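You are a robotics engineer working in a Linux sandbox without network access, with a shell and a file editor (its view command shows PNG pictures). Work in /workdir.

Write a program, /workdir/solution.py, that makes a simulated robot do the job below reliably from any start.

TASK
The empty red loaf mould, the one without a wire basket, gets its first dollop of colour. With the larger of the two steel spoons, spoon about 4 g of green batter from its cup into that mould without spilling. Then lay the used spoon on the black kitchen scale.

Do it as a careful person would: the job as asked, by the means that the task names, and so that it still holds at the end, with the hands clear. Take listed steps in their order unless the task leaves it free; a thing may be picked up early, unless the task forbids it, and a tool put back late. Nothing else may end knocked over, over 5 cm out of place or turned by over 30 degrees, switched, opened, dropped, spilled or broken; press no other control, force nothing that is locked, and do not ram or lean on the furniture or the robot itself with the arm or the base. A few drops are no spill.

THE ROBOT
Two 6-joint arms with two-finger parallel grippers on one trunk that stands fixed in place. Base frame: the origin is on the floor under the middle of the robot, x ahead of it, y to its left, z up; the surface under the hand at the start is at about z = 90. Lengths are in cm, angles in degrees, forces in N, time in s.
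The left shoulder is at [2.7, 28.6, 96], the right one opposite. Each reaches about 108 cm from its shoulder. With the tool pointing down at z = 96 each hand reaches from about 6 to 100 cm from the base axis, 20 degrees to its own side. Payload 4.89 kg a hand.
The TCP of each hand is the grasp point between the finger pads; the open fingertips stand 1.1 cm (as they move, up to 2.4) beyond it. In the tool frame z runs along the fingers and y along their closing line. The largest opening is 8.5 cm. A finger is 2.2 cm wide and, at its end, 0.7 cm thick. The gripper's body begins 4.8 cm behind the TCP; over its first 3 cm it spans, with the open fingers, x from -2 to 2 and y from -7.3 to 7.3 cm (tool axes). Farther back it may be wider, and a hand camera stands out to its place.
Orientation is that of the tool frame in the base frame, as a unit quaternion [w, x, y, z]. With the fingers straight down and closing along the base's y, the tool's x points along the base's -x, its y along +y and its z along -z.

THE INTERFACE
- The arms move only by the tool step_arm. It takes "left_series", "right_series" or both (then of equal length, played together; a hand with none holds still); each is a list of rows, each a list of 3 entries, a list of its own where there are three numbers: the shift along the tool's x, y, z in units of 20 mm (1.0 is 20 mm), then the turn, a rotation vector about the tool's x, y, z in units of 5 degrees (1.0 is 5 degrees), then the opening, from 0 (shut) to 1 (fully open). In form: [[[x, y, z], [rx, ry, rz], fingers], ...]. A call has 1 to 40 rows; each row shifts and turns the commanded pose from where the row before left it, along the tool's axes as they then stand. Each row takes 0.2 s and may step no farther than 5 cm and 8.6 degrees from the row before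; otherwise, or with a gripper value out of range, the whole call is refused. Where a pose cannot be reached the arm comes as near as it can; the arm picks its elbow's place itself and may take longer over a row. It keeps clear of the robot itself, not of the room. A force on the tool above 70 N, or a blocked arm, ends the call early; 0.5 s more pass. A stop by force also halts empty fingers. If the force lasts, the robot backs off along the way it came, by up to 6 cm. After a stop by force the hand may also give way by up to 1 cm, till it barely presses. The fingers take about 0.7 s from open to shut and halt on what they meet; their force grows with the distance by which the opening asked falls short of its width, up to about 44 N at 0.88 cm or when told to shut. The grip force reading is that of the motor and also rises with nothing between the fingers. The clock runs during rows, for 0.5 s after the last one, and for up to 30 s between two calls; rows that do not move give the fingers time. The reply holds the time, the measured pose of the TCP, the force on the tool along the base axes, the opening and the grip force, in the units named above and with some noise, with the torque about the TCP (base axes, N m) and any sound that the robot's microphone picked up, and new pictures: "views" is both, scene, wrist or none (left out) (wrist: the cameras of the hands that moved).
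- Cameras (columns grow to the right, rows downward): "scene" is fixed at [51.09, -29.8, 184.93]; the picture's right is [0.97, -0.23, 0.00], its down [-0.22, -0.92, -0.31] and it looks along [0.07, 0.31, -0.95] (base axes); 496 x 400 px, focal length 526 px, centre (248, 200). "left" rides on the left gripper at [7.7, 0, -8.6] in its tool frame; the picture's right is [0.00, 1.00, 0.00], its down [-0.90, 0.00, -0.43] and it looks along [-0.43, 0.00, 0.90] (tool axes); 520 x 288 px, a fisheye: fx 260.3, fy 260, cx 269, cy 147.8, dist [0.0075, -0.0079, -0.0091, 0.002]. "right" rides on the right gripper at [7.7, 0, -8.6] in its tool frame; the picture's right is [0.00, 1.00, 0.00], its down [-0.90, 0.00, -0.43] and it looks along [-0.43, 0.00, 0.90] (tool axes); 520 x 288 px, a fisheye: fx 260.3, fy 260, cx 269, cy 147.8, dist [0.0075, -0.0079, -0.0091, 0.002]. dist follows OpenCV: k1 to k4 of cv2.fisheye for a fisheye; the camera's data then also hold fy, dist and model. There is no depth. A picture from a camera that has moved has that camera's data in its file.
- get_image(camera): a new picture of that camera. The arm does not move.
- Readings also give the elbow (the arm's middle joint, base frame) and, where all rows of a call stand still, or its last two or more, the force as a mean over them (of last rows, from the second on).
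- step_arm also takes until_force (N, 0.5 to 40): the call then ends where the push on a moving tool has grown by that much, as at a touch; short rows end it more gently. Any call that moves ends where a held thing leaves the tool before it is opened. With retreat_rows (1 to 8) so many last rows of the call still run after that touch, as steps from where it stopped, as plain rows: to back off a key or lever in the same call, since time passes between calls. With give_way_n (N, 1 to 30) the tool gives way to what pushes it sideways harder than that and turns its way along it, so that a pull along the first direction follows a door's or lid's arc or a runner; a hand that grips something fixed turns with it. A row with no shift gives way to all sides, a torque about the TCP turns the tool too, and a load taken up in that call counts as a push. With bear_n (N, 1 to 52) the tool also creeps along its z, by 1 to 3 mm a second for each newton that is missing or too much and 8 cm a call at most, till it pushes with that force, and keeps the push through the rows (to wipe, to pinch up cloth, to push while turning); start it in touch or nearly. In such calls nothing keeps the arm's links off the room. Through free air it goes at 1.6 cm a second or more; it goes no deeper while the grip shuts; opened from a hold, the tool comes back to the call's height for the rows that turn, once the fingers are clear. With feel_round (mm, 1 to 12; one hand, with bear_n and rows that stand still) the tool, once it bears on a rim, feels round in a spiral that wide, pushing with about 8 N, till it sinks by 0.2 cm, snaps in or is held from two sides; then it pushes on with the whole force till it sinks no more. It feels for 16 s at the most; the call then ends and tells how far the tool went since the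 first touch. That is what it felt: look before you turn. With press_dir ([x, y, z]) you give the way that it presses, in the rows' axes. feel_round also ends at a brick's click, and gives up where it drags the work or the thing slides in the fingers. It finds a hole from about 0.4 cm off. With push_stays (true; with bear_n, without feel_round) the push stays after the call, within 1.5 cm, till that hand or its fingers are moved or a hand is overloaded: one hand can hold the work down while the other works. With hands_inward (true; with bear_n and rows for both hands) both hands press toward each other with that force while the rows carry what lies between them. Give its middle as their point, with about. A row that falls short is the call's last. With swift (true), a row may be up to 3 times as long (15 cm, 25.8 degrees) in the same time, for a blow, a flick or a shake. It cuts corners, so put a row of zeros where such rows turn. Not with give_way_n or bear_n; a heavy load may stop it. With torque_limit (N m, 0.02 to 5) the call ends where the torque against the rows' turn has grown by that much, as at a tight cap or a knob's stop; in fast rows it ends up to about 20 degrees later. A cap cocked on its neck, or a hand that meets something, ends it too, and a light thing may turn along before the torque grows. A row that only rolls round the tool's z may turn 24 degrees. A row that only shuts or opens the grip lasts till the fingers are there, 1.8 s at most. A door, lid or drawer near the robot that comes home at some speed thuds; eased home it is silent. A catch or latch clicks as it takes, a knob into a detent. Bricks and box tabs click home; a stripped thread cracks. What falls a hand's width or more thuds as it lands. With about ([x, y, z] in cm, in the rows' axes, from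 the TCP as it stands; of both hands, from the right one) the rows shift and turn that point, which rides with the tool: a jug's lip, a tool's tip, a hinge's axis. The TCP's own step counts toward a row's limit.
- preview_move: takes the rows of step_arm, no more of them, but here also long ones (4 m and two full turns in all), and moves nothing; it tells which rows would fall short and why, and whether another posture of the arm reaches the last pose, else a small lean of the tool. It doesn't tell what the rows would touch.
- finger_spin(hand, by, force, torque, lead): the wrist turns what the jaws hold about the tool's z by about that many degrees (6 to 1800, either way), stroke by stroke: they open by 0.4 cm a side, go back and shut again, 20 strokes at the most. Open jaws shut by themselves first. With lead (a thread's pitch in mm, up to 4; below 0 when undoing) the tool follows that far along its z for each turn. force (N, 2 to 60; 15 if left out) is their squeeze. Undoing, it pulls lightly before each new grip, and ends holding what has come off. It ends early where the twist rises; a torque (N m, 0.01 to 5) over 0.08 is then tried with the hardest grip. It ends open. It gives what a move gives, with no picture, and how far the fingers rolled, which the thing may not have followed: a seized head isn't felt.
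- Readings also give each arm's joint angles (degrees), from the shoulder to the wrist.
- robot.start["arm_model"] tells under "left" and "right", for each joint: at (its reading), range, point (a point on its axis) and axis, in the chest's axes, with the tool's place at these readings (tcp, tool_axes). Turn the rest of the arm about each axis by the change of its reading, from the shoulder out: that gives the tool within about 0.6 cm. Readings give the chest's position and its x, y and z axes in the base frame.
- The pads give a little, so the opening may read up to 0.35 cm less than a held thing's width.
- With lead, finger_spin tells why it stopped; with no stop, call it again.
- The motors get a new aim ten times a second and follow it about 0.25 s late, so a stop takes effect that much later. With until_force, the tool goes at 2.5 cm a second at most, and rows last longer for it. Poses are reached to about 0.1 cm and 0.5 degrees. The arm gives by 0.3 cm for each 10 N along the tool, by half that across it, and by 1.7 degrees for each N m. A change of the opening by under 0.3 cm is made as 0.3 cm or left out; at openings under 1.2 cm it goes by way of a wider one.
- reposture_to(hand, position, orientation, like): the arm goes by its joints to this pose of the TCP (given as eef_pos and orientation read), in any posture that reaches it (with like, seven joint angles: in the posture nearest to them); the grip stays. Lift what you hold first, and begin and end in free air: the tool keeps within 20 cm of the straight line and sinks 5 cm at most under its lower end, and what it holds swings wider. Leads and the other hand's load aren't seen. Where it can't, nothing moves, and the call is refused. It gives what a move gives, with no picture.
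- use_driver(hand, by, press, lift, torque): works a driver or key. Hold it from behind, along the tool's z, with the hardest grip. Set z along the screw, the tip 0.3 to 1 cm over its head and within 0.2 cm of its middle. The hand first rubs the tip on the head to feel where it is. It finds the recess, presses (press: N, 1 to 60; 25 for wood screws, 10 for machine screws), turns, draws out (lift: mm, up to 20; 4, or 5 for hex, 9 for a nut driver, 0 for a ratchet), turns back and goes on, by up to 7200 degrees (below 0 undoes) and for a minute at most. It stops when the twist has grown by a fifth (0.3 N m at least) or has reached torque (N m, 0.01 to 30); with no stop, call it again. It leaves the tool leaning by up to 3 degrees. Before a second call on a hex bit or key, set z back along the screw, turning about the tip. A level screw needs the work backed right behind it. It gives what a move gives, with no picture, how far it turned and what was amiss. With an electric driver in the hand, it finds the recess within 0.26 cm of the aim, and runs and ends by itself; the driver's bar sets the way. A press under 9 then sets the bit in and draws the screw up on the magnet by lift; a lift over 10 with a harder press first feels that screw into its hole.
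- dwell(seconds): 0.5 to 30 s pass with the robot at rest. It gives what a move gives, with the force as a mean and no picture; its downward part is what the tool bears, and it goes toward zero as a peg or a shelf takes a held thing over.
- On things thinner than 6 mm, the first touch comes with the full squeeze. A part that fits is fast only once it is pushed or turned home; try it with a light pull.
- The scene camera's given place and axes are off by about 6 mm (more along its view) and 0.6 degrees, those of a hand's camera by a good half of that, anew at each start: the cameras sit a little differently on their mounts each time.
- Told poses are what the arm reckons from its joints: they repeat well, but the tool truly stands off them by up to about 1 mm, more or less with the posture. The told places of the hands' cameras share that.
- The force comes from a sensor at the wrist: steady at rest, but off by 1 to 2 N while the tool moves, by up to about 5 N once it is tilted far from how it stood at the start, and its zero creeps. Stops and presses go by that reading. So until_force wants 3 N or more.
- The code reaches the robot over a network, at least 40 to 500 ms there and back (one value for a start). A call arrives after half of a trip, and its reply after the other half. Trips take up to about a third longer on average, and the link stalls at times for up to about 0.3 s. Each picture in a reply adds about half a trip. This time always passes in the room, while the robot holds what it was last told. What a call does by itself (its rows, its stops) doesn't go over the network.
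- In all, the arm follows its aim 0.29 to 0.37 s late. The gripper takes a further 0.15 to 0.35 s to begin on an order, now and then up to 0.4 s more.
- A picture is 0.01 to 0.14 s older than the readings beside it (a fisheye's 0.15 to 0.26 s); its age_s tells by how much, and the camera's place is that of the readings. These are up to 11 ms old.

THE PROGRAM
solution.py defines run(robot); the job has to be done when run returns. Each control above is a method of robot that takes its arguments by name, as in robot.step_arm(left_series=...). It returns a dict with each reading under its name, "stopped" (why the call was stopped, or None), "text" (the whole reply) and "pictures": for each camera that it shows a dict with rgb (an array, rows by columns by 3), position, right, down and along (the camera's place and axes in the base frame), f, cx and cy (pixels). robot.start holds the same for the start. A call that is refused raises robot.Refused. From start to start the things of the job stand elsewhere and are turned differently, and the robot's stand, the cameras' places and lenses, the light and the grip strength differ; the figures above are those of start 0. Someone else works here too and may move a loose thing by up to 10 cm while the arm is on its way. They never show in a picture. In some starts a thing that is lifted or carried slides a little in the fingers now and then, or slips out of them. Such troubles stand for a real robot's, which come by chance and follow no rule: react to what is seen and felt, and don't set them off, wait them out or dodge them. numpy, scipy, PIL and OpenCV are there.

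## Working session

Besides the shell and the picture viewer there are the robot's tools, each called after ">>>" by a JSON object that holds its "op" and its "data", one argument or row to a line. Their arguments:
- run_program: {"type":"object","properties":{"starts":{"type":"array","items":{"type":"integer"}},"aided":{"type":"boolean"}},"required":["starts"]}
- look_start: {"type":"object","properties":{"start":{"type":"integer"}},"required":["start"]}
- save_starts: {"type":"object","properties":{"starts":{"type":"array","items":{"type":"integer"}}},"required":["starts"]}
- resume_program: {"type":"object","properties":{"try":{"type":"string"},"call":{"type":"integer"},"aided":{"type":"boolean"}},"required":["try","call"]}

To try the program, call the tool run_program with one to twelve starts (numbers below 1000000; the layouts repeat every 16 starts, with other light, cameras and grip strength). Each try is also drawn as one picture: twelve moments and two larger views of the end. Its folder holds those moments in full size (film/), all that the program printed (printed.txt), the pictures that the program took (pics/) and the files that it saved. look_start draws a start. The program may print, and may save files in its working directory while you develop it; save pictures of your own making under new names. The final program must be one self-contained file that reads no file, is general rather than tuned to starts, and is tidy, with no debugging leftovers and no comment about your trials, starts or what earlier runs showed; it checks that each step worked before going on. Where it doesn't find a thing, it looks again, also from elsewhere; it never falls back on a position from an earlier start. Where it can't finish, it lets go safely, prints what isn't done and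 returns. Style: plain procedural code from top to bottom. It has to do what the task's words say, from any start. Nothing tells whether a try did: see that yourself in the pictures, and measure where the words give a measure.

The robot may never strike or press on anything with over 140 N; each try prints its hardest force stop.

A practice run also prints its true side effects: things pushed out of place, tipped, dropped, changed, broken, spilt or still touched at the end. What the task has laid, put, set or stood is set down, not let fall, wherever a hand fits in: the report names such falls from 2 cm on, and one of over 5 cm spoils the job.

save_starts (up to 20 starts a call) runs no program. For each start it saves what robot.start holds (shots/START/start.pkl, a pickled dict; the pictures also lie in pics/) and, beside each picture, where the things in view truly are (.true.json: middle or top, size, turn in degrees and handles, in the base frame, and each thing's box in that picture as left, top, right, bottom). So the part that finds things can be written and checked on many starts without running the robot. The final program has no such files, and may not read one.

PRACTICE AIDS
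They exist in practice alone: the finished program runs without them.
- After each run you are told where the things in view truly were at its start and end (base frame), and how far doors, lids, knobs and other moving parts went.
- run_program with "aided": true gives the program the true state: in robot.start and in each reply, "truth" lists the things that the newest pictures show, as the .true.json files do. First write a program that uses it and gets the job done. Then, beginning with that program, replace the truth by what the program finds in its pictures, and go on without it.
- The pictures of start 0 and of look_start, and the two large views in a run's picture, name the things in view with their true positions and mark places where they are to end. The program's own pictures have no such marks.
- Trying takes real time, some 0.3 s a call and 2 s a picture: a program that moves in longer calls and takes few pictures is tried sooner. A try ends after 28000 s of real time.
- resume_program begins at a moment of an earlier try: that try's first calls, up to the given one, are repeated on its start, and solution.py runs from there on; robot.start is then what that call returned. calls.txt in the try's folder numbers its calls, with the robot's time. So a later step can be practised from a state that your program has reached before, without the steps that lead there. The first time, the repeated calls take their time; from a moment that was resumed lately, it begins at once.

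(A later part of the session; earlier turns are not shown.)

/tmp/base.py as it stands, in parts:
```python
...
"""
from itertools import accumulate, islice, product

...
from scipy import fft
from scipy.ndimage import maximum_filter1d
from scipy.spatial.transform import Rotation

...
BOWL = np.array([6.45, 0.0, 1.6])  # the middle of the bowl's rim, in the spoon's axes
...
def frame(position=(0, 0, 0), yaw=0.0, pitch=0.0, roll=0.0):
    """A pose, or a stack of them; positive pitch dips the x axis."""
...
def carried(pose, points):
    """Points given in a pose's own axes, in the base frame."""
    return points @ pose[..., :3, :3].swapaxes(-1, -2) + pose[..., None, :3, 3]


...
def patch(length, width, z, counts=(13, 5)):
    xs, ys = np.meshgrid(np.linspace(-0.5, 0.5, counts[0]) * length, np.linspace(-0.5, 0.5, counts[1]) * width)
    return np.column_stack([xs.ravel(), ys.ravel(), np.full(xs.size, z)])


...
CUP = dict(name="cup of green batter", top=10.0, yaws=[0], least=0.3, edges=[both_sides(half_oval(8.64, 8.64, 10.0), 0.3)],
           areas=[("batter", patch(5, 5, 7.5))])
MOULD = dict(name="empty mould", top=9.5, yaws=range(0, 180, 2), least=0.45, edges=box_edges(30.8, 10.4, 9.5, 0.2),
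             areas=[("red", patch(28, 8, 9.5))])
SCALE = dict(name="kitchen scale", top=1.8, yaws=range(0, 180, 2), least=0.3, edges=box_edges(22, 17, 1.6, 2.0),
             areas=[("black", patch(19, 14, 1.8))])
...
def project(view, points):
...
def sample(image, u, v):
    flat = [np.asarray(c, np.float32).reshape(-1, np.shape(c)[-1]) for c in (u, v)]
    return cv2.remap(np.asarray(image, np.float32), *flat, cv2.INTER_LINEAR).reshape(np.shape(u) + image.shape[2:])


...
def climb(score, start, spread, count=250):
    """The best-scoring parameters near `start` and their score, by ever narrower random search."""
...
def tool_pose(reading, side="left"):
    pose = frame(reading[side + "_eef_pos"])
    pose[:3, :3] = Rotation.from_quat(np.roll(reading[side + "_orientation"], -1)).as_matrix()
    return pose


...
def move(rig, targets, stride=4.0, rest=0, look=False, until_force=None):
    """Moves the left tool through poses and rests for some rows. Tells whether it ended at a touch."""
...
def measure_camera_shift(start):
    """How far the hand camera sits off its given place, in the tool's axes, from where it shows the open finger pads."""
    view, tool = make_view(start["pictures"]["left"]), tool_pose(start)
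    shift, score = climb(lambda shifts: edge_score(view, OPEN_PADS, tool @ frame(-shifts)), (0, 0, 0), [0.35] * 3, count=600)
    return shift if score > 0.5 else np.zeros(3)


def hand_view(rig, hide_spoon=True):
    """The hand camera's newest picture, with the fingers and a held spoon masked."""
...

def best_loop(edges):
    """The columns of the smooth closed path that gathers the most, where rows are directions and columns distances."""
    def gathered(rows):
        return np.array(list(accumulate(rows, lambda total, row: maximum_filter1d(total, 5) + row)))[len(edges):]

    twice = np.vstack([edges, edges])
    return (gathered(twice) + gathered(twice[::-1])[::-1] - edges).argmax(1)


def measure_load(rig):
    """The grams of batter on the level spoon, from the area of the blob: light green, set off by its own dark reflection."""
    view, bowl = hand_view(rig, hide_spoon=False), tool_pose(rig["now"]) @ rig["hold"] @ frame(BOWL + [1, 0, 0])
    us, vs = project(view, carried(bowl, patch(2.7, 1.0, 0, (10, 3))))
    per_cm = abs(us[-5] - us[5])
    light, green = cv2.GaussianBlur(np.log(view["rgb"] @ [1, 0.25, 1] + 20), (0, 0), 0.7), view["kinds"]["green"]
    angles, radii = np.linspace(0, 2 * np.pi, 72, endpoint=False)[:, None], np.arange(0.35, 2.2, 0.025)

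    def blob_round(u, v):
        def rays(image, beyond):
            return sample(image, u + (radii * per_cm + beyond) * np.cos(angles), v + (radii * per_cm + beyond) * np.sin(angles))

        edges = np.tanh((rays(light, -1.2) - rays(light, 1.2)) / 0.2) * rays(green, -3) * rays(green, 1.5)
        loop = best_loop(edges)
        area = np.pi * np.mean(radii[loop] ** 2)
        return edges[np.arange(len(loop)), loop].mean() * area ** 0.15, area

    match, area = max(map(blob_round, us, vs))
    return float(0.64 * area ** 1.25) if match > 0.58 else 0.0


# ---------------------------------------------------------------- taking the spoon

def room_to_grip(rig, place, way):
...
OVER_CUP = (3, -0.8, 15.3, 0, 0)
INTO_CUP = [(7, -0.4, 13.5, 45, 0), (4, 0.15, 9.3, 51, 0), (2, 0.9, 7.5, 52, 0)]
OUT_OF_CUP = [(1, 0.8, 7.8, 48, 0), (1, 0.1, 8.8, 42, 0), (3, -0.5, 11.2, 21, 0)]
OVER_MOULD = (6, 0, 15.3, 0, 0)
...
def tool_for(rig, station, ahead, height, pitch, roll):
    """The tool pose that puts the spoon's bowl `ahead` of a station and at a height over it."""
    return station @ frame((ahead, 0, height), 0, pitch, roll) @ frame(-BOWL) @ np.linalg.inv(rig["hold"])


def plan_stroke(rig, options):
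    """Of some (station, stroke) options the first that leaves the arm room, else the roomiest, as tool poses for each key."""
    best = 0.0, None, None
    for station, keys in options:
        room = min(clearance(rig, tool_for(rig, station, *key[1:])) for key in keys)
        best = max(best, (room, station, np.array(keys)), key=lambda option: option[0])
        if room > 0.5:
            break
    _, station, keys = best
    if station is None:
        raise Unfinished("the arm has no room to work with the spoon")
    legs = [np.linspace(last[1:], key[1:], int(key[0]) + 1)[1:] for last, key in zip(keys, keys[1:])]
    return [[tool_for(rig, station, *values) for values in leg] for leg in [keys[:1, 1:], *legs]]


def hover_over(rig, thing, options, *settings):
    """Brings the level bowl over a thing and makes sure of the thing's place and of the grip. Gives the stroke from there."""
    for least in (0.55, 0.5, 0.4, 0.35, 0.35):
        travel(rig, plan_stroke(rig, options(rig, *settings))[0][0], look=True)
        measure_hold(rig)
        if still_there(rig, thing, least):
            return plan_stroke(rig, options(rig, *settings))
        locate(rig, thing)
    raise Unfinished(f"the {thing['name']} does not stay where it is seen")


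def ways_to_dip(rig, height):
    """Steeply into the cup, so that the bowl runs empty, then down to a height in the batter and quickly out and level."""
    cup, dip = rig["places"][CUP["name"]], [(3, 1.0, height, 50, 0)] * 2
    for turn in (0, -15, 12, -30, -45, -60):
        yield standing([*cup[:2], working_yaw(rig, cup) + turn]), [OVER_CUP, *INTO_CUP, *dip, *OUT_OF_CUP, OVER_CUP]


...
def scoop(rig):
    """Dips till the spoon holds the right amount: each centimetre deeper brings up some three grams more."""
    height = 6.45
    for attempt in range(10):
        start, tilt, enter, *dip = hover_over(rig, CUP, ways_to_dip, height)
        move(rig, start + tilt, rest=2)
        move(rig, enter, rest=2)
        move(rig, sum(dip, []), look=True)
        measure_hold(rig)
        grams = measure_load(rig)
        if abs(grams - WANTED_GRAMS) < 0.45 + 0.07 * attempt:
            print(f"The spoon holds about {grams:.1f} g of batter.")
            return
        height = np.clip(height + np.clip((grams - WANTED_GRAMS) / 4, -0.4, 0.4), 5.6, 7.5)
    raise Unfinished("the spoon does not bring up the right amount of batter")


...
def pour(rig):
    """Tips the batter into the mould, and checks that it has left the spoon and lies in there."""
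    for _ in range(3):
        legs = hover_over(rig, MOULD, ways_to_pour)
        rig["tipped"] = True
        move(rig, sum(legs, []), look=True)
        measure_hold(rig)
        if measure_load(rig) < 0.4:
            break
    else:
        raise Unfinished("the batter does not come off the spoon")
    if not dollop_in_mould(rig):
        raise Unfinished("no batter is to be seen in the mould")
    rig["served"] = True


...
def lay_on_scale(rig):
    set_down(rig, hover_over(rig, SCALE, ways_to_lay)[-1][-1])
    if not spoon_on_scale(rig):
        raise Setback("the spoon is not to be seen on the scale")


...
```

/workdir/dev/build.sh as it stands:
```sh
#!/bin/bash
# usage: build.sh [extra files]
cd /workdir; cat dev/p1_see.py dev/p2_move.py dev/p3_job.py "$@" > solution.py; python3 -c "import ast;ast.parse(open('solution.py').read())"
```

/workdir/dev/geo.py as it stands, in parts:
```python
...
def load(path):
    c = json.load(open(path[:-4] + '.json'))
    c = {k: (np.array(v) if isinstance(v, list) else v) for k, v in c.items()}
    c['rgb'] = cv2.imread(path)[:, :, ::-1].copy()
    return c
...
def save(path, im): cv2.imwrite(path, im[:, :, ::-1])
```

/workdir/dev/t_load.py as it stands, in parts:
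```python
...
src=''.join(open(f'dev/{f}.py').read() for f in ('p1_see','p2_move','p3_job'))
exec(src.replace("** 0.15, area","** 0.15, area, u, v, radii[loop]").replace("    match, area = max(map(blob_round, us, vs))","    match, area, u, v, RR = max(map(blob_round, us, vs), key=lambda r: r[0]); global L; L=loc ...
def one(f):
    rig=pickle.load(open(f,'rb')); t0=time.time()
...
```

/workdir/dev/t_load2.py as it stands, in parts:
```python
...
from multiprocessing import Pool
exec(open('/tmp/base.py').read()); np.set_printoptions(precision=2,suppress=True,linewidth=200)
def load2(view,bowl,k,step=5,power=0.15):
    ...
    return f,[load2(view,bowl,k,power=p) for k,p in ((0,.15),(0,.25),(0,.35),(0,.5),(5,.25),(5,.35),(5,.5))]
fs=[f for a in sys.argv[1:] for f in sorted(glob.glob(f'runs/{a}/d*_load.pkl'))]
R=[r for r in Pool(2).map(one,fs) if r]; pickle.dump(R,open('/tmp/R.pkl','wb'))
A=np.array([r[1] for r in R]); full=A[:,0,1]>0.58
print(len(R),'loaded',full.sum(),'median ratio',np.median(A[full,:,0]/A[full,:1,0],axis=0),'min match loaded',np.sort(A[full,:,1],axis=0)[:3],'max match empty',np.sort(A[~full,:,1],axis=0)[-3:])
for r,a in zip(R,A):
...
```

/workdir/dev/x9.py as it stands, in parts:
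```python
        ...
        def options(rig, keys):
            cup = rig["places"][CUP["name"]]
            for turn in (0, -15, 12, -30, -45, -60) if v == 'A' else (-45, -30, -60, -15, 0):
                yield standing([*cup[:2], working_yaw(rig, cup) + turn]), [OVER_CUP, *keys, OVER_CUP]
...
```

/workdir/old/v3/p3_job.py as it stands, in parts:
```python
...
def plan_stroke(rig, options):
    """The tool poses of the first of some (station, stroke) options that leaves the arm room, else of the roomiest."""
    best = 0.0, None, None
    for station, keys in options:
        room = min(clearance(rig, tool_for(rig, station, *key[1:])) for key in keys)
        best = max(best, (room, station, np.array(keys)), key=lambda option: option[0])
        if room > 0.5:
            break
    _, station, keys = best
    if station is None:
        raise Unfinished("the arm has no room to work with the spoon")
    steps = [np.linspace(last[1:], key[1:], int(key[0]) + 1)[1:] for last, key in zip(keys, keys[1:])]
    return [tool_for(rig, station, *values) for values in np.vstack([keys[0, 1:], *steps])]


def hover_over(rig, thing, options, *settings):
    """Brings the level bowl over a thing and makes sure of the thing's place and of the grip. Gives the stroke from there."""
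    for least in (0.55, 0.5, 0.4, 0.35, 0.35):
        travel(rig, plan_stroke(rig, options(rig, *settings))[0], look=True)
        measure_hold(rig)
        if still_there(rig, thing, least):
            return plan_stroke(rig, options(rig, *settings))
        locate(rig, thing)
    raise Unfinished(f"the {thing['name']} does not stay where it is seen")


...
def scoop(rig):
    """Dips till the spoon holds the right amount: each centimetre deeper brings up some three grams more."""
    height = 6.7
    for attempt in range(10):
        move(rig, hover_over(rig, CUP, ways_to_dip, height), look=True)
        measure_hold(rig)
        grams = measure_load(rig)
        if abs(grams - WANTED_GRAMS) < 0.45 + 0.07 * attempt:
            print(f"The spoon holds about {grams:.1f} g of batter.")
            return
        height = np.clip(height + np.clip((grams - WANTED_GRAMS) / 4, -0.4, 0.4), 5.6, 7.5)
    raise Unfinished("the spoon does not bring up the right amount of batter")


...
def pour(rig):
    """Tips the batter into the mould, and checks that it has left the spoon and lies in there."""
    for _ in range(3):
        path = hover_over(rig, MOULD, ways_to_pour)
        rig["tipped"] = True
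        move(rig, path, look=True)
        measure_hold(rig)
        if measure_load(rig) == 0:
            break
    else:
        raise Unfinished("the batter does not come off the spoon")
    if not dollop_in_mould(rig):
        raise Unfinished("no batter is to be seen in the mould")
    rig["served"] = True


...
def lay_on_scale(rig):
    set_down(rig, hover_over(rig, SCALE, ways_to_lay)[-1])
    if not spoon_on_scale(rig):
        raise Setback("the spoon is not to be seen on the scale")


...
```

```bash
cd /workdir; export OMP_NUM_THREADS=1; cat > dev/t_load3.py <<'E'
import sys, pickle, glob, time
sys.path.insert(0,'dev'); import geo
from multiprocessing import Pool
exec(open('/tmp/base.py').read()); np.set_printoptions(precision=2,suppress=True,linewidth=200)
def load3(view,bowl,w=1.2,power=.15):
    us, vs = project(view, carried(bowl, patch(2.7, 1.0, 0, (10, 3))))
    per_cm = abs(us[-5] - us[5])
    light, green = cv2.GaussianBlur(np.log(view["rgb"] @ [1, 0.25, 1] + 20), (0, 0), 0.7), view["kinds"]["green"]
    angles = np.linspace(0, 2 * np.pi, 72, endpoint=False)
    def score(ovals):
        u, v, radius, stretch, skew = ovals.T[..., None]
        radii = np.clip(radius, 0.35, 2) * per_cm * (1 + np.clip(stretch, -.15, .15) * np.cos(2 * angles) + np.clip(skew, -.06, .06) * np.sin(2 * angles))
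        def ring(image, beyond):
            return sample(image, u + (radii + beyond) * np.cos(angles), v + (radii + beyond) * np.sin(angles))
        return (np.tanh((ring(light, -w) - ring(light, w)) / 0.2) * ring(green, -3) * ring(green, 1.5)).mean(-1) * (np.pi*np.clip(radius[:, 0], .35, 2)**2) ** power
    us, vs = project(view, carried(bowl, patch(2.7, 1.2, 0, (28, 13))))
    G = np.array([[u, v, r, s, 0] for u, v in zip(us, vs) for r in np.arange(0.4, 1.8, 0.05) for s in (-.08, 0)])
    sc = score(G); fits = [climb(score, G[i], [1, 1, 0.05, 0.04, 0.02]) for i in np.argsort(-sc)[:4]]
    o, m = max(fits, key=lambda f: f[1])
    return 0.64 * (np.pi * o[2] ** 2) ** 1.25, m, o, per_cm
def one(f):
    rig=pickle.load(open(f,'rb'))
    if rig['hold'] is None or 'left' not in (rig['now'].get('pictures') or {}): return None
    view=hand_view(rig,hide_spoon=False); bowl=tool_pose(rig["now"]) @ rig["hold"] @ frame(BOWL + [1, 0, 0])
    g,m,o,pc=load3(view,bowl); old=measure_load(rig)
    Z=1.45; u0,v0=224,42
    im=cv2.resize(np.clip(view['rgb'][v0:v0+102,u0:u0+90]*1.4,0,255).astype(np.uint8),None,fx=Z,fy=Z,interpolation=cv2.INTER_CUBIC)
    for a in np.linspace(0,2*np.pi,24,endpoint=False):
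        r=o[2]*pc*(1+np.clip(o[3],-.15,.15)*np.cos(2*a)+np.clip(o[4],-.06,.06)*np.sin(2*a)); cv2.circle(im,(int((o[0]+r*np.cos(a)-u0+.5)*Z),int((o[1]+r*np.sin(a)-v0+.5)*Z)),1,(255,0,0),-1)
    cv2.putText(im,'%.1f (%.1f) m%.2f'%(g,old,m),(3,142),0,.42,(255,255,0)); cv2.putText(im,f[6:].replace('_start','/')[:10],(3,10),0,.35,(0,0,255))
    return f,old,g,m,o,im
fs=[f for a in sys.argv[1:] for f in sorted(glob.glob(f'runs/{a}/d*_load.pkl'))]
R=[r for r in Pool(2).map(one,fs) if r]
A=np.array([r[1:4] for r in R]); full=A[:,0]>0; q=A[full,1]/A[full,0]
print(len(R),'ratio',np.percentile(q,[5,25,50,75,95]),'match loaded',np.sort(A[full,2])[:5],'empty',np.sort(A[~full,2])[-4:],'stretch',np.percentile([r[4][3] for r in R if r[1]],[5,50,95]))
out=[r[5] for r in R if r[1]>0 and abs(r[2]/r[1]/np.median(q)-1)>0.09][:55]; print(len(out))
out+=[out[0]*0]*(-len(out)%11); geo.save('v/a.png',np.vstack([np.hstack(out[i:i+11]) for i in range(0,len(out),11)]))
for st in sorted({r[0].split('/')[1] for r in R if '028' in r[0]}): print(st,*['%.1f'%r[2] for i,r in enumerate([r for r in R if st+'/' in r[0]]) if i%3!=1],'|',*['%.1f'%r[1] for i,r in enumerate([r for r in R if st+'/' in r[0]]) if i%3!=1])
E
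time python3 dev/t_load3.py '028_*' '024_*' '021_*' '022_*'
```

```text
200 ratio [0.97 0.99 1.   1.01 1.11] match loaded [0.57 0.64 0.65 0.65 0.67] empty [0.19 0.23 0.26 0.33] stretch [-0.04 -0.01  0.05]
15
028_start0 4.4 5.2 5.1 4.5 5.3 5.4 5.2 4.5 | 4.5 5.2 5.1 4.5 5.3 5.5 5.2 4.6
028_start13 3.8 4.3 4.4 4.5 4.2 4.4 3.1 4.3 | 3.8 4.3 4.5 4.5 4.2 4.7 3.1 4.4
028_start19 4.0 4.1 4.6 4.4 4.5 4.7 4.5 4.5 | 2.3 4.1 4.6 4.4 2.7 4.7 4.5 4.5
028_start23 4.1 4.6 4.5 4.2 5.5 | 4.1 3.8 3.1 4.4 5.6
028_start25 3.8 3.8 4.1 4.1 4.2 4.1 4.0 4.2 | 3.8 3.8 4.1 4.0 4.3 4.1 4.0 4.1
028_start3 3.7 3.8 4.1 4.1 3.7 4.2 4.2 4.1 | 3.8 3.9 4.1 4.1 3.7 4.3 4.3 4.3
real	0m48.068s
user	1m22.858s
sys	0m7.618s
```

View /workdir/v/a.png

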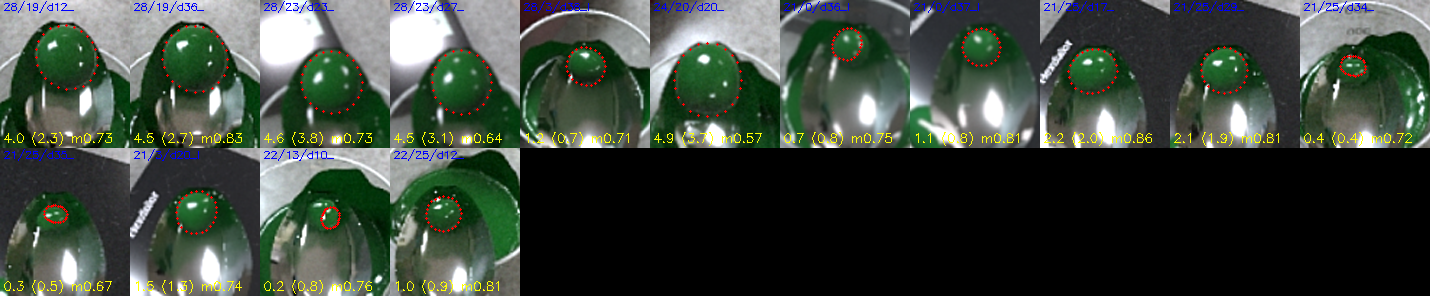

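```bash
cd /workdir; export OMP_NUM_THREADS=1; python3 - <<'E'
def sub(f,a,b):
    s=open(f).read(); assert s.count(a)==1,(f,a,s.count(a)); open(f,'w').write(s.replace(a,b))
s=open('dev/p2_move.py').read(); i=s.index('def best_loop')
s=s[:i]+'''def measure_load(rig):
    """The grams of batter on the level spoon, from the size of the blob: light green, set off by its own dark reflection."""
    view, bowl = hand_view(rig, hide_spoon=False), tool_pose(rig["now"]) @ rig["hold"] @ frame(BOWL + [1, 0, 0])
    per_cm = np.ptp(project(view, carried(bowl, np.array([[0, -0.5, 0], [0, 0.5, 0]])))[0])
    light, green = cv2.GaussianBlur(np.log(view["rgb"] @ [1, 0.25, 1] + 20), (0, 0), 0.7), view["kinds"]["green"]
    angles = np.linspace(0, 2 * np.pi, 72, endpoint=False)

    def score(ovals):
        u, v, radius, stretch = np.clip(ovals, (0, 0, 0.35, -0.1), (np.inf, np.inf, 2, 0.1)).T[..., None]
        radii = radius * per_cm * (1 + stretch * np.cos(2 * angles))

        def ring(image, beyond):
            return sample(image, u + (radii + beyond) * np.cos(angles), v + (radii + beyond) * np.sin(angles))

        edge = np.tanh((ring(light, -1.2) - ring(light, 1.2)) / 0.2) * ring(green, -3) * ring(green, 1.5)
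        return (edge * radius ** 0.3).mean(-1)

    middles = np.column_stack(project(view, carried(bowl, patch(2.7, 1.2, 0, (28, 13)))))
    ovals = np.array([[*middle, radius, 0] for middle in middles for radius in np.arange(0.4, 1.8, 0.04)])
    fits = [climb(score, oval, [1, 1, 0.05, 0.04]) for oval in ovals[np.argsort(-score(ovals))[:4]]]
    oval, match = max(fits, key=lambda fit: fit[1])
    return float(2.68 * max(oval[2], 0.35) ** 2.5) if match > 0.38 else 0.0
'''
open('dev/p2_move.py','w').write(s)
sub('dev/p1_see.py','from itertools import accumulate, islice, product','from itertools import islice, product')
sub('dev/p1_see.py','from scipy.ndimage import maximum_filter1d\n','')
f='dev/p3_job.py'
sub(f,'''INTO_CUP = [(7, -0.4, 13.5, 45, 0), (4, 0.15, 9.3, 51, 0), (2, 0.9, 7.5, 52, 0)]
OUT_OF_CUP = [(1, 0.8, 7.8, 48, 0), (1, 0.1, 8.8, 42, 0), (3, -0.5, 11.2, 21, 0)]''',
'''INTO_CUP = [(7, -0.3, 13.5, 48, 0), (4, 0.6, 9.3, 56, 0), (4, 0.6, 9.3, 56, 0)]
OUT_OF_CUP = [(1, 0.95, 7.7, 52, 0), (1, 0.3, 8.8, 45, 0), (4, -0.5, 11.4, 17, 0)]''')
sub(f,'''    """Steeply into the cup, so that the bowl runs empty, then down to a height in the batter and quickly out and level."""
    cup, dip = rig["places"][CUP["name"]], [(3, 1.0, height, 50, 0)] * 2
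    for turn in (0, -15, 12, -30, -45, -60):''','''    """Into the cup so steeply that the bowl runs empty and the fingers stay off the rim, then down to a height in the
    batter and quickly out and level."""
    cup, dip = rig["places"][CUP["name"]], [(3, 1.15, height, 56, 0)] * 2
    for turn in (-45, -60, -30, -15, 0):''')
sub(f,'''        start, tilt, enter, *dip = hover_over(rig, CUP, ways_to_dip, height)
        move(rig, start + tilt, rest=2)
        move(rig, enter, rest=2)
        move(rig, sum(dip, []), look=True)
''','''        move(rig, hover_over(rig, CUP, ways_to_dip, height), look=True)
''')
sub(f,'''    """Of some (station, stroke) options the first that leaves the arm room, else the roomiest, as tool poses for each key."""''','''    """The tool poses of the first of some (station, stroke) options that leaves the arm room, else of the roomiest."""''')
sub(f,'''    legs = [np.linspace(last[1:], key[1:], int(key[0]) + 1)[1:] for last, key in zip(keys, keys[1:])]
    return [[tool_for(rig, station, *values) for values in leg] for leg in [keys[:1, 1:], *legs]]
''','''    steps = [np.linspace(last[1:], key[1:], int(key[0]) + 1)[1:] for last, key in zip(keys, keys[1:])]
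    return [tool_for(rig, station, *values) for values in np.vstack([keys[0, 1:], *steps])]
''')
sub(f,'plan_stroke(rig, options(rig, *settings))[0][0], look=True)','plan_stroke(rig, options(rig, *settings))[0], look=True)')
sub(f,'legs = hover_over(rig, MOULD, ways_to_pour)','path = hover_over(rig, MOULD, ways_to_pour)')
sub(f,'move(rig, sum(legs, []), look=True)','move(rig, path, look=True)')
sub(f,'hover_over(rig, SCALE, ways_to_lay)[-1][-1])','hover_over(rig, SCALE, ways_to_lay)[-1])')
sub(f,'height = 6.45','height = 6.48')
E
cp /tmp/base.py /tmp/base_old.py; cat dev/p1_see.py dev/p2_move.py dev/p3_job.py > /tmp/base.py
cat > /tmp/b.py <<'E'
import sys,pickle,glob,time
from multiprocessing import Pool
import numpy as np
O={}; exec(open('/tmp/base_old.py').read(),O); N={}; exec(open('/tmp/base.py').read().replace("    return float(2.68","    global M; M=match\n    return float(2.68"),N)
np.set_printoptions(precision=2,suppress=True,linewidth=200)
def one(f):
    rig=pickle.load(open(f,'rb'))
    if rig['hold'] is None or 'left' not in (rig['now'].get('pictures') or {}): return None
    t=time.time(); g=N['measure_load'](rig); return f,O['measure_load'](rig),g,N['M'],time.time()-t
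fs=[f for a in sys.argv[1:] for k in ('load','after','hold') for f in sorted(glob.glob(f'runs/{a}/d*_{k}.pkl')) if k!='hold' or '024' in f]
R=[r for r in Pool(2).map(one,fs) if r]; A=np.array([r[1:] for r in R]); full=A[:,0]>0; q=A[full,1]/A[full,0]
print(len(R),full.sum(),'ratio',np.percentile(q,[5,25,50,75,95]),'match loaded',np.sort(A[full,2])[:8],'empty',np.sort(A[~full,2])[-8:],'time',A[:,3].max())
for r in R:
    if abs(r[1]-r[2])>0.6: print(r[0][5:-4],'%.1f %.1f m%.2f'%r[1:4])
E
time python3 /tmp/b.py '028_*' '024_*' '021_*' '020_*' '019_*' '018_*'
```

```text
360 241 ratio [0.93 0.98 0.99 1.01 1.15] match loaded [0.43 0.45 0.47 0.51 0.52 0.53 0.54 0.54] empty [0.37 0.37 0.37 0.38 0.4  0.41 0.43 0.5 ] time 0.5720329284667969
028_start19/d36_load 2.7 4.4 m0.68
028_start23/d23_load 3.8 4.5 m0.61
028_start23/d27_load 3.1 4.6 m0.53
024_start10/d30_hold 3.2 4.2 m0.55
024_start20/d21_hold 4.9 3.6 m0.43
020_start13/d22_load 11.6 9.2 m0.63
020_start3/d22_load 10.3 7.9 m0.58
019_start0/d23_load 1.2 2.7 m0.57
019_start0/d27_load 7.2 5.0 m0.58
real	1m11.393s
user	2m9.903s
sys	0m10.359s
```

```bash
cd /workdir; python3 - <<'E'
import pickle,glob,numpy as np,cv2
exec(open('/tmp/base.py').read())
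fs=sorted(glob.glob('runs/024_start20/d1[5-9]_load.pkl')+glob.glob('runs/024_start20/d20_load.pkl')+glob.glob('runs/024_start20/d21_hold.pkl'))+['runs/024_start10/d29_load.pkl','runs/024_start10/d30_hold.pkl']
ims=[]
for f in fs:
    rig=pickle.load(open(f,'rb')); v=hand_view(rig,hide_spoon=False); print(f,measure_load(rig))
    ims.append(cv2.resize(np.clip(v['rgb'][55:150,229:309]*1.8,0,255).astype(np.uint8),None,fx=3.3,fy=3.3,interpolation=cv2.INTER_CUBIC))
cv2.imwrite('v/a.png',np.hstack(ims)[...,::-1])
E
```

```text
runs/024_start20/d16_load.pkl 3.380194142655316
runs/024_start20/d20_load.pkl 3.6391452011101
runs/024_start20/d21_hold.pkl 3.577655689027008
runs/024_start10/d29_load.pkl 4.278497028886416
runs/024_start10/d30_hold.pkl 4.173267082494561
```

View /workdir/v/a.png

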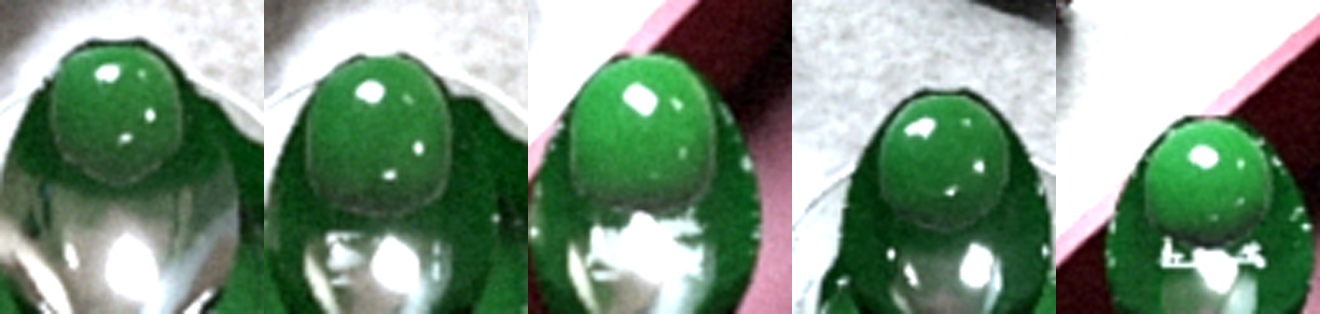

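```bash
cd /workdir; export OMP_NUM_THREADS=1; cp /tmp/base.py /tmp/base_oval.py; python3 - <<'E'
def sub(f,a,b):
    s=open(f).read(); assert s.count(a)==1,(f,a,s.count(a)); open(f,'w').write(s.replace(a,b))
f='dev/p2_move.py'
sub(f,'''    angles = np.linspace(0, 2 * np.pi, 72, endpoint=False)

    def score(ovals):
        u, v, radius, stretch = np.clip(ovals, (0, 0, 0.35, -0.1), (np.inf, np.inf, 2, 0.1)).T[..., None]
        radii = radius * per_cm * (1 + stretch * np.cos(2 * angles))
''','''    angles = np.linspace(0, 2 * np.pi, 72, endpoint=False)
    bulges = np.array([np.cos(2 * angles), np.sin(3 * angles), np.cos(4 * angles)])

    def score(ovals):
        u, v, radius = np.maximum(ovals[:, :3], 0.35).T[..., None]
        radii = radius * per_cm * (1 + np.clip(ovals[:, 3:], -0.06, 0.06) @ bulges)
''')
sub(f,'''    ovals = np.array([[*middle, radius, 0] for middle in middles for radius in np.arange(0.4, 1.8, 0.04)])
    fits = [climb(score, oval, [1, 1, 0.05, 0.04]) for oval in ovals[np.argsort(-score(ovals))[:4]]]
    oval, match = max(fits, key=lambda fit: fit[1])
''','''    sizes = [np.array([[*middle, radius, 0, 0, 0] for middle in middles]) for radius in np.arange(0.4, 1.8, 0.05)]
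    fits = [climb(score, ovals[score(ovals).argmax()], [0.7, 0.7, 0.03, 0.02, 0.02, 0.02], count=120) for ovals in sizes]
    oval, match = max(fits, key=lambda fit: fit[1])
''')
sub(f,'match > 0.38','match > 0.45')
sub('dev/p3_job.py','measure_load(rig) < 0.4:','measure_load(rig) < 0.5:')
E
cat dev/p1_see.py dev/p2_move.py dev/p3_job.py > /tmp/base.py
sed -i "s#^np.set_print#V={}; exec(open('/tmp/base_oval.py').read(),V)\nnp.set_print#; s#O\['measure_load'\](rig),g#max(O['measure_load'](rig),V['measure_load'](rig)),g#; s/>0.6: print/>0.4: print/" /tmp/b.py; time python3 /tmp/b.py '028_*' '024_*' '021_*' '020_*' '019_*' '018_*'
```

```text
360 245 ratio [0.85 0.98 0.99 1.   1.04] match loaded [0.4  0.43 0.44 0.46 0.47 0.48 0.52 0.53] empty [0.3  0.3  0.32 0.32 0.32 0.38 0.38 0.43] time 1.3908061981201172
028_start3/d38_load 1.2 0.7 m0.66
024_start20/d20_load 3.7 4.9 m0.57
024_start10/d30_hold 4.2 4.8 m0.55
024_start20/d19_hold 3.7 4.9 m0.57
020_start13/d14_load 9.2 9.8 m0.86
020_start13/d22_load 11.6 9.4 m0.69
020_start19/d24_load 9.8 9.1 m0.88
019_start0/d15_load 4.2 3.0 m0.76
019_start0/d27_load 7.2 4.9 m0.65
real	2m28.170s
user	4m31.363s
sys	0m15.602s
```

```bash
cd /workdir; python3 - <<'E'
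import pickle,glob,numpy as np,cv2
exec(open('/tmp/base.py').read().replace("    return float(2.68","    global L; L=locals()\n    return float(2.68"))
fs=['024_start20/d20_load','024_start20/d21_hold','024_start10/d29_load','024_start10/d30_hold','019_start0/d15_load','019_start0/d27_load','028_start13/d49_load']
ims=[]
for f in fs:
    rig=pickle.load(open(f'runs/{f}.pkl','rb')); g=measure_load(rig); v=L['view']; o=L['oval']; Z=2.4
    im=cv2.resize(np.clip(v['rgb'][50:150,229:309]*1.6,0,255).astype(np.uint8),None,fx=Z,fy=Z,interpolation=cv2.INTER_CUBIC)
    R=o[2]*L['per_cm']*(1+np.clip(o[3:],-.06,.06)@L['bulges'])
    for a,r in list(zip(L['angles'],R))[::4]: cv2.circle(im,(int((o[0]+r*np.cos(a)-229+.5)*Z),int((o[1]+r*np.sin(a)-50+.5)*Z)),1,(255,0,0),-1)
    cv2.putText(im,'%.1f m%.2f'%(g,L['match']),(3,232),0,.5,(255,255,0)); ims.append(im)
cv2.imwrite('v/a.png',np.hstack(ims)[...,::-1])
E
```

```text
(no output)
```

View /workdir/v/a.png

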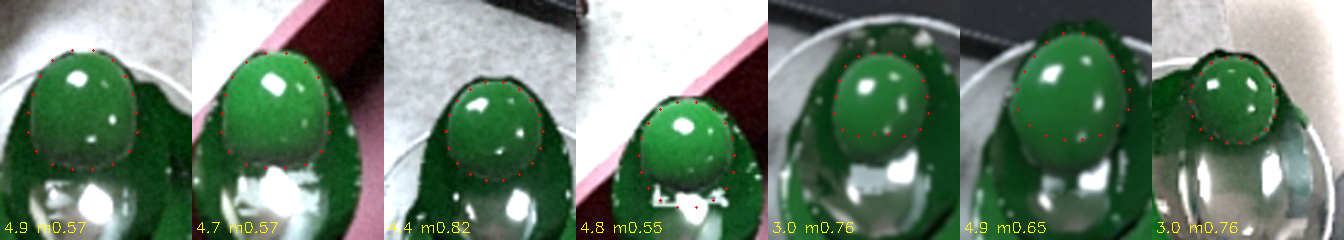

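```bash
cd /workdir; export OMP_NUM_THREADS=1; sed -i 's/np.clip(ovals\[:, 3:\], -0.06, 0.06) @ bulges/np.clip(ovals[:, 3:], (-0.16, -0.06, -0.06), 0.06) @ bulges/; s/\[0.7, 0.7, 0.03, 0.02, 0.02, 0.02\], count=120/[0.7, 1.5, 0.03, 0.05, 0.02, 0.02], count=150/' dev/p2_move.py; cat dev/p1_see.py dev/p2_move.py dev/p3_job.py > /tmp/base.py; time python3 /tmp/b.py '028_*' '024_*' '021_*' '020_*' '019_*' '018_*'; dev/build.sh; python3 dev/mock.py 0 1 2 3 4 5 6 7 8 9 10 11 12 13 14 15
```

```text
360 245 ratio [0.94 0.98 0.99 1.   1.04] match loaded [0.42 0.43 0.44 0.46 0.48 0.52 0.52 0.53] empty [0.31 0.32 0.32 0.34 0.34 0.38 0.38 0.43] time 1.3011128902435303
028_start3/d38_load 1.2 0.7 m0.66
024_start20/d20_load 3.7 4.9 m0.57
024_start10/d30_hold 4.2 4.8 m0.56
024_start20/d19_hold 3.7 4.9 m0.57
024_start20/d21_hold 4.9 5.6 m0.56
020_start13/d22_load 11.6 9.4 m0.69
019_start0/d27_load 7.2 7.8 m0.68
0 t 119 calls 39 worst (np.float64(0.7), 115) unreach 0 end [  0.8   1.2 -50. ] [] The batter
1 t 114 calls 37 worst (np.float64(0.2), 108) unreach 0 end [  1.3   1.4 -70. ] [] The batter
2 t 120 calls 37 worst (np.float64(1.4), 88) unreach 0 end [  1.    1.3 -60. ] [] The batter
3 t 87 calls 26 worst (np.float64(1.4), 56) unreach 0 end [  0.8   1.2 -50. ] [] The batter
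4 t 121 calls 37 worst (np.float64(1.3), 103) unreach 0 end [  0.8   1.2 -50. ] [] The batter
5 t 126 calls 39 worst (np.float64(1.3), 108) unreach 0 end [  0.8   1.1 -50. ] [] The batter
6 t 118 calls 37 worst (np.float64(1.3), 98) unreach 0 end [  0.8   1.1 -50. ] [] The batter
7 t 132 calls 39 worst (np.float64(1.0), 126) unreach 0 end [  0.8   1.2 -50. ] [] The batter
8 t 120 calls 37 worst (np.float64(1.3), 101) unreach 0 end [  0.8   1.2 -50. ] [] The batter
9 t 88 calls 26 worst (np.float64(0.7), 83) unreach 0 end [  0.8   1.2 -50. ] [] The batter
10 t 119 calls 37 worst (np.float64(0.9), 113) unreach 0 end [  0.8   1.2 -50. ] [] The batter
11 t 121 calls 38 worst (np.float64(1.4), 103) unreach 0 end [  0.8   1.1 -50. ] [] The batter
12 t 125 calls 39 worst (np.float64(1.3), 104) unreach 0 end [  0.8   1.1 -50. ] [] The batter
13 t 87 calls 26 worst (np.float64(0.2), 81) unreach 0 end [  1.    1.3 -60. ] [] The batter
14 t 122 calls 37 worst (np.float64(0.7), 116) unreach 0 end [  0.8   1.2 -50. ] [] The batter
15 t 125 calls 39 worst (-100.0, 123) unreach 1 end [  0.8   1.2 -50. ] [] The batter
real	2m20.501s
user	4m14.928s
sys	0m15.281s
```

```bash
cd /workdir; dev/build.sh; mkdir -p old/v4; cp dev/p?_*.py solution.py old/v4/; wc -l solution.py; python3 -m pyflakes solution.py 2>&1 | head
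```

```text
847 solution.py
python3.13: No module named pyflakes
```

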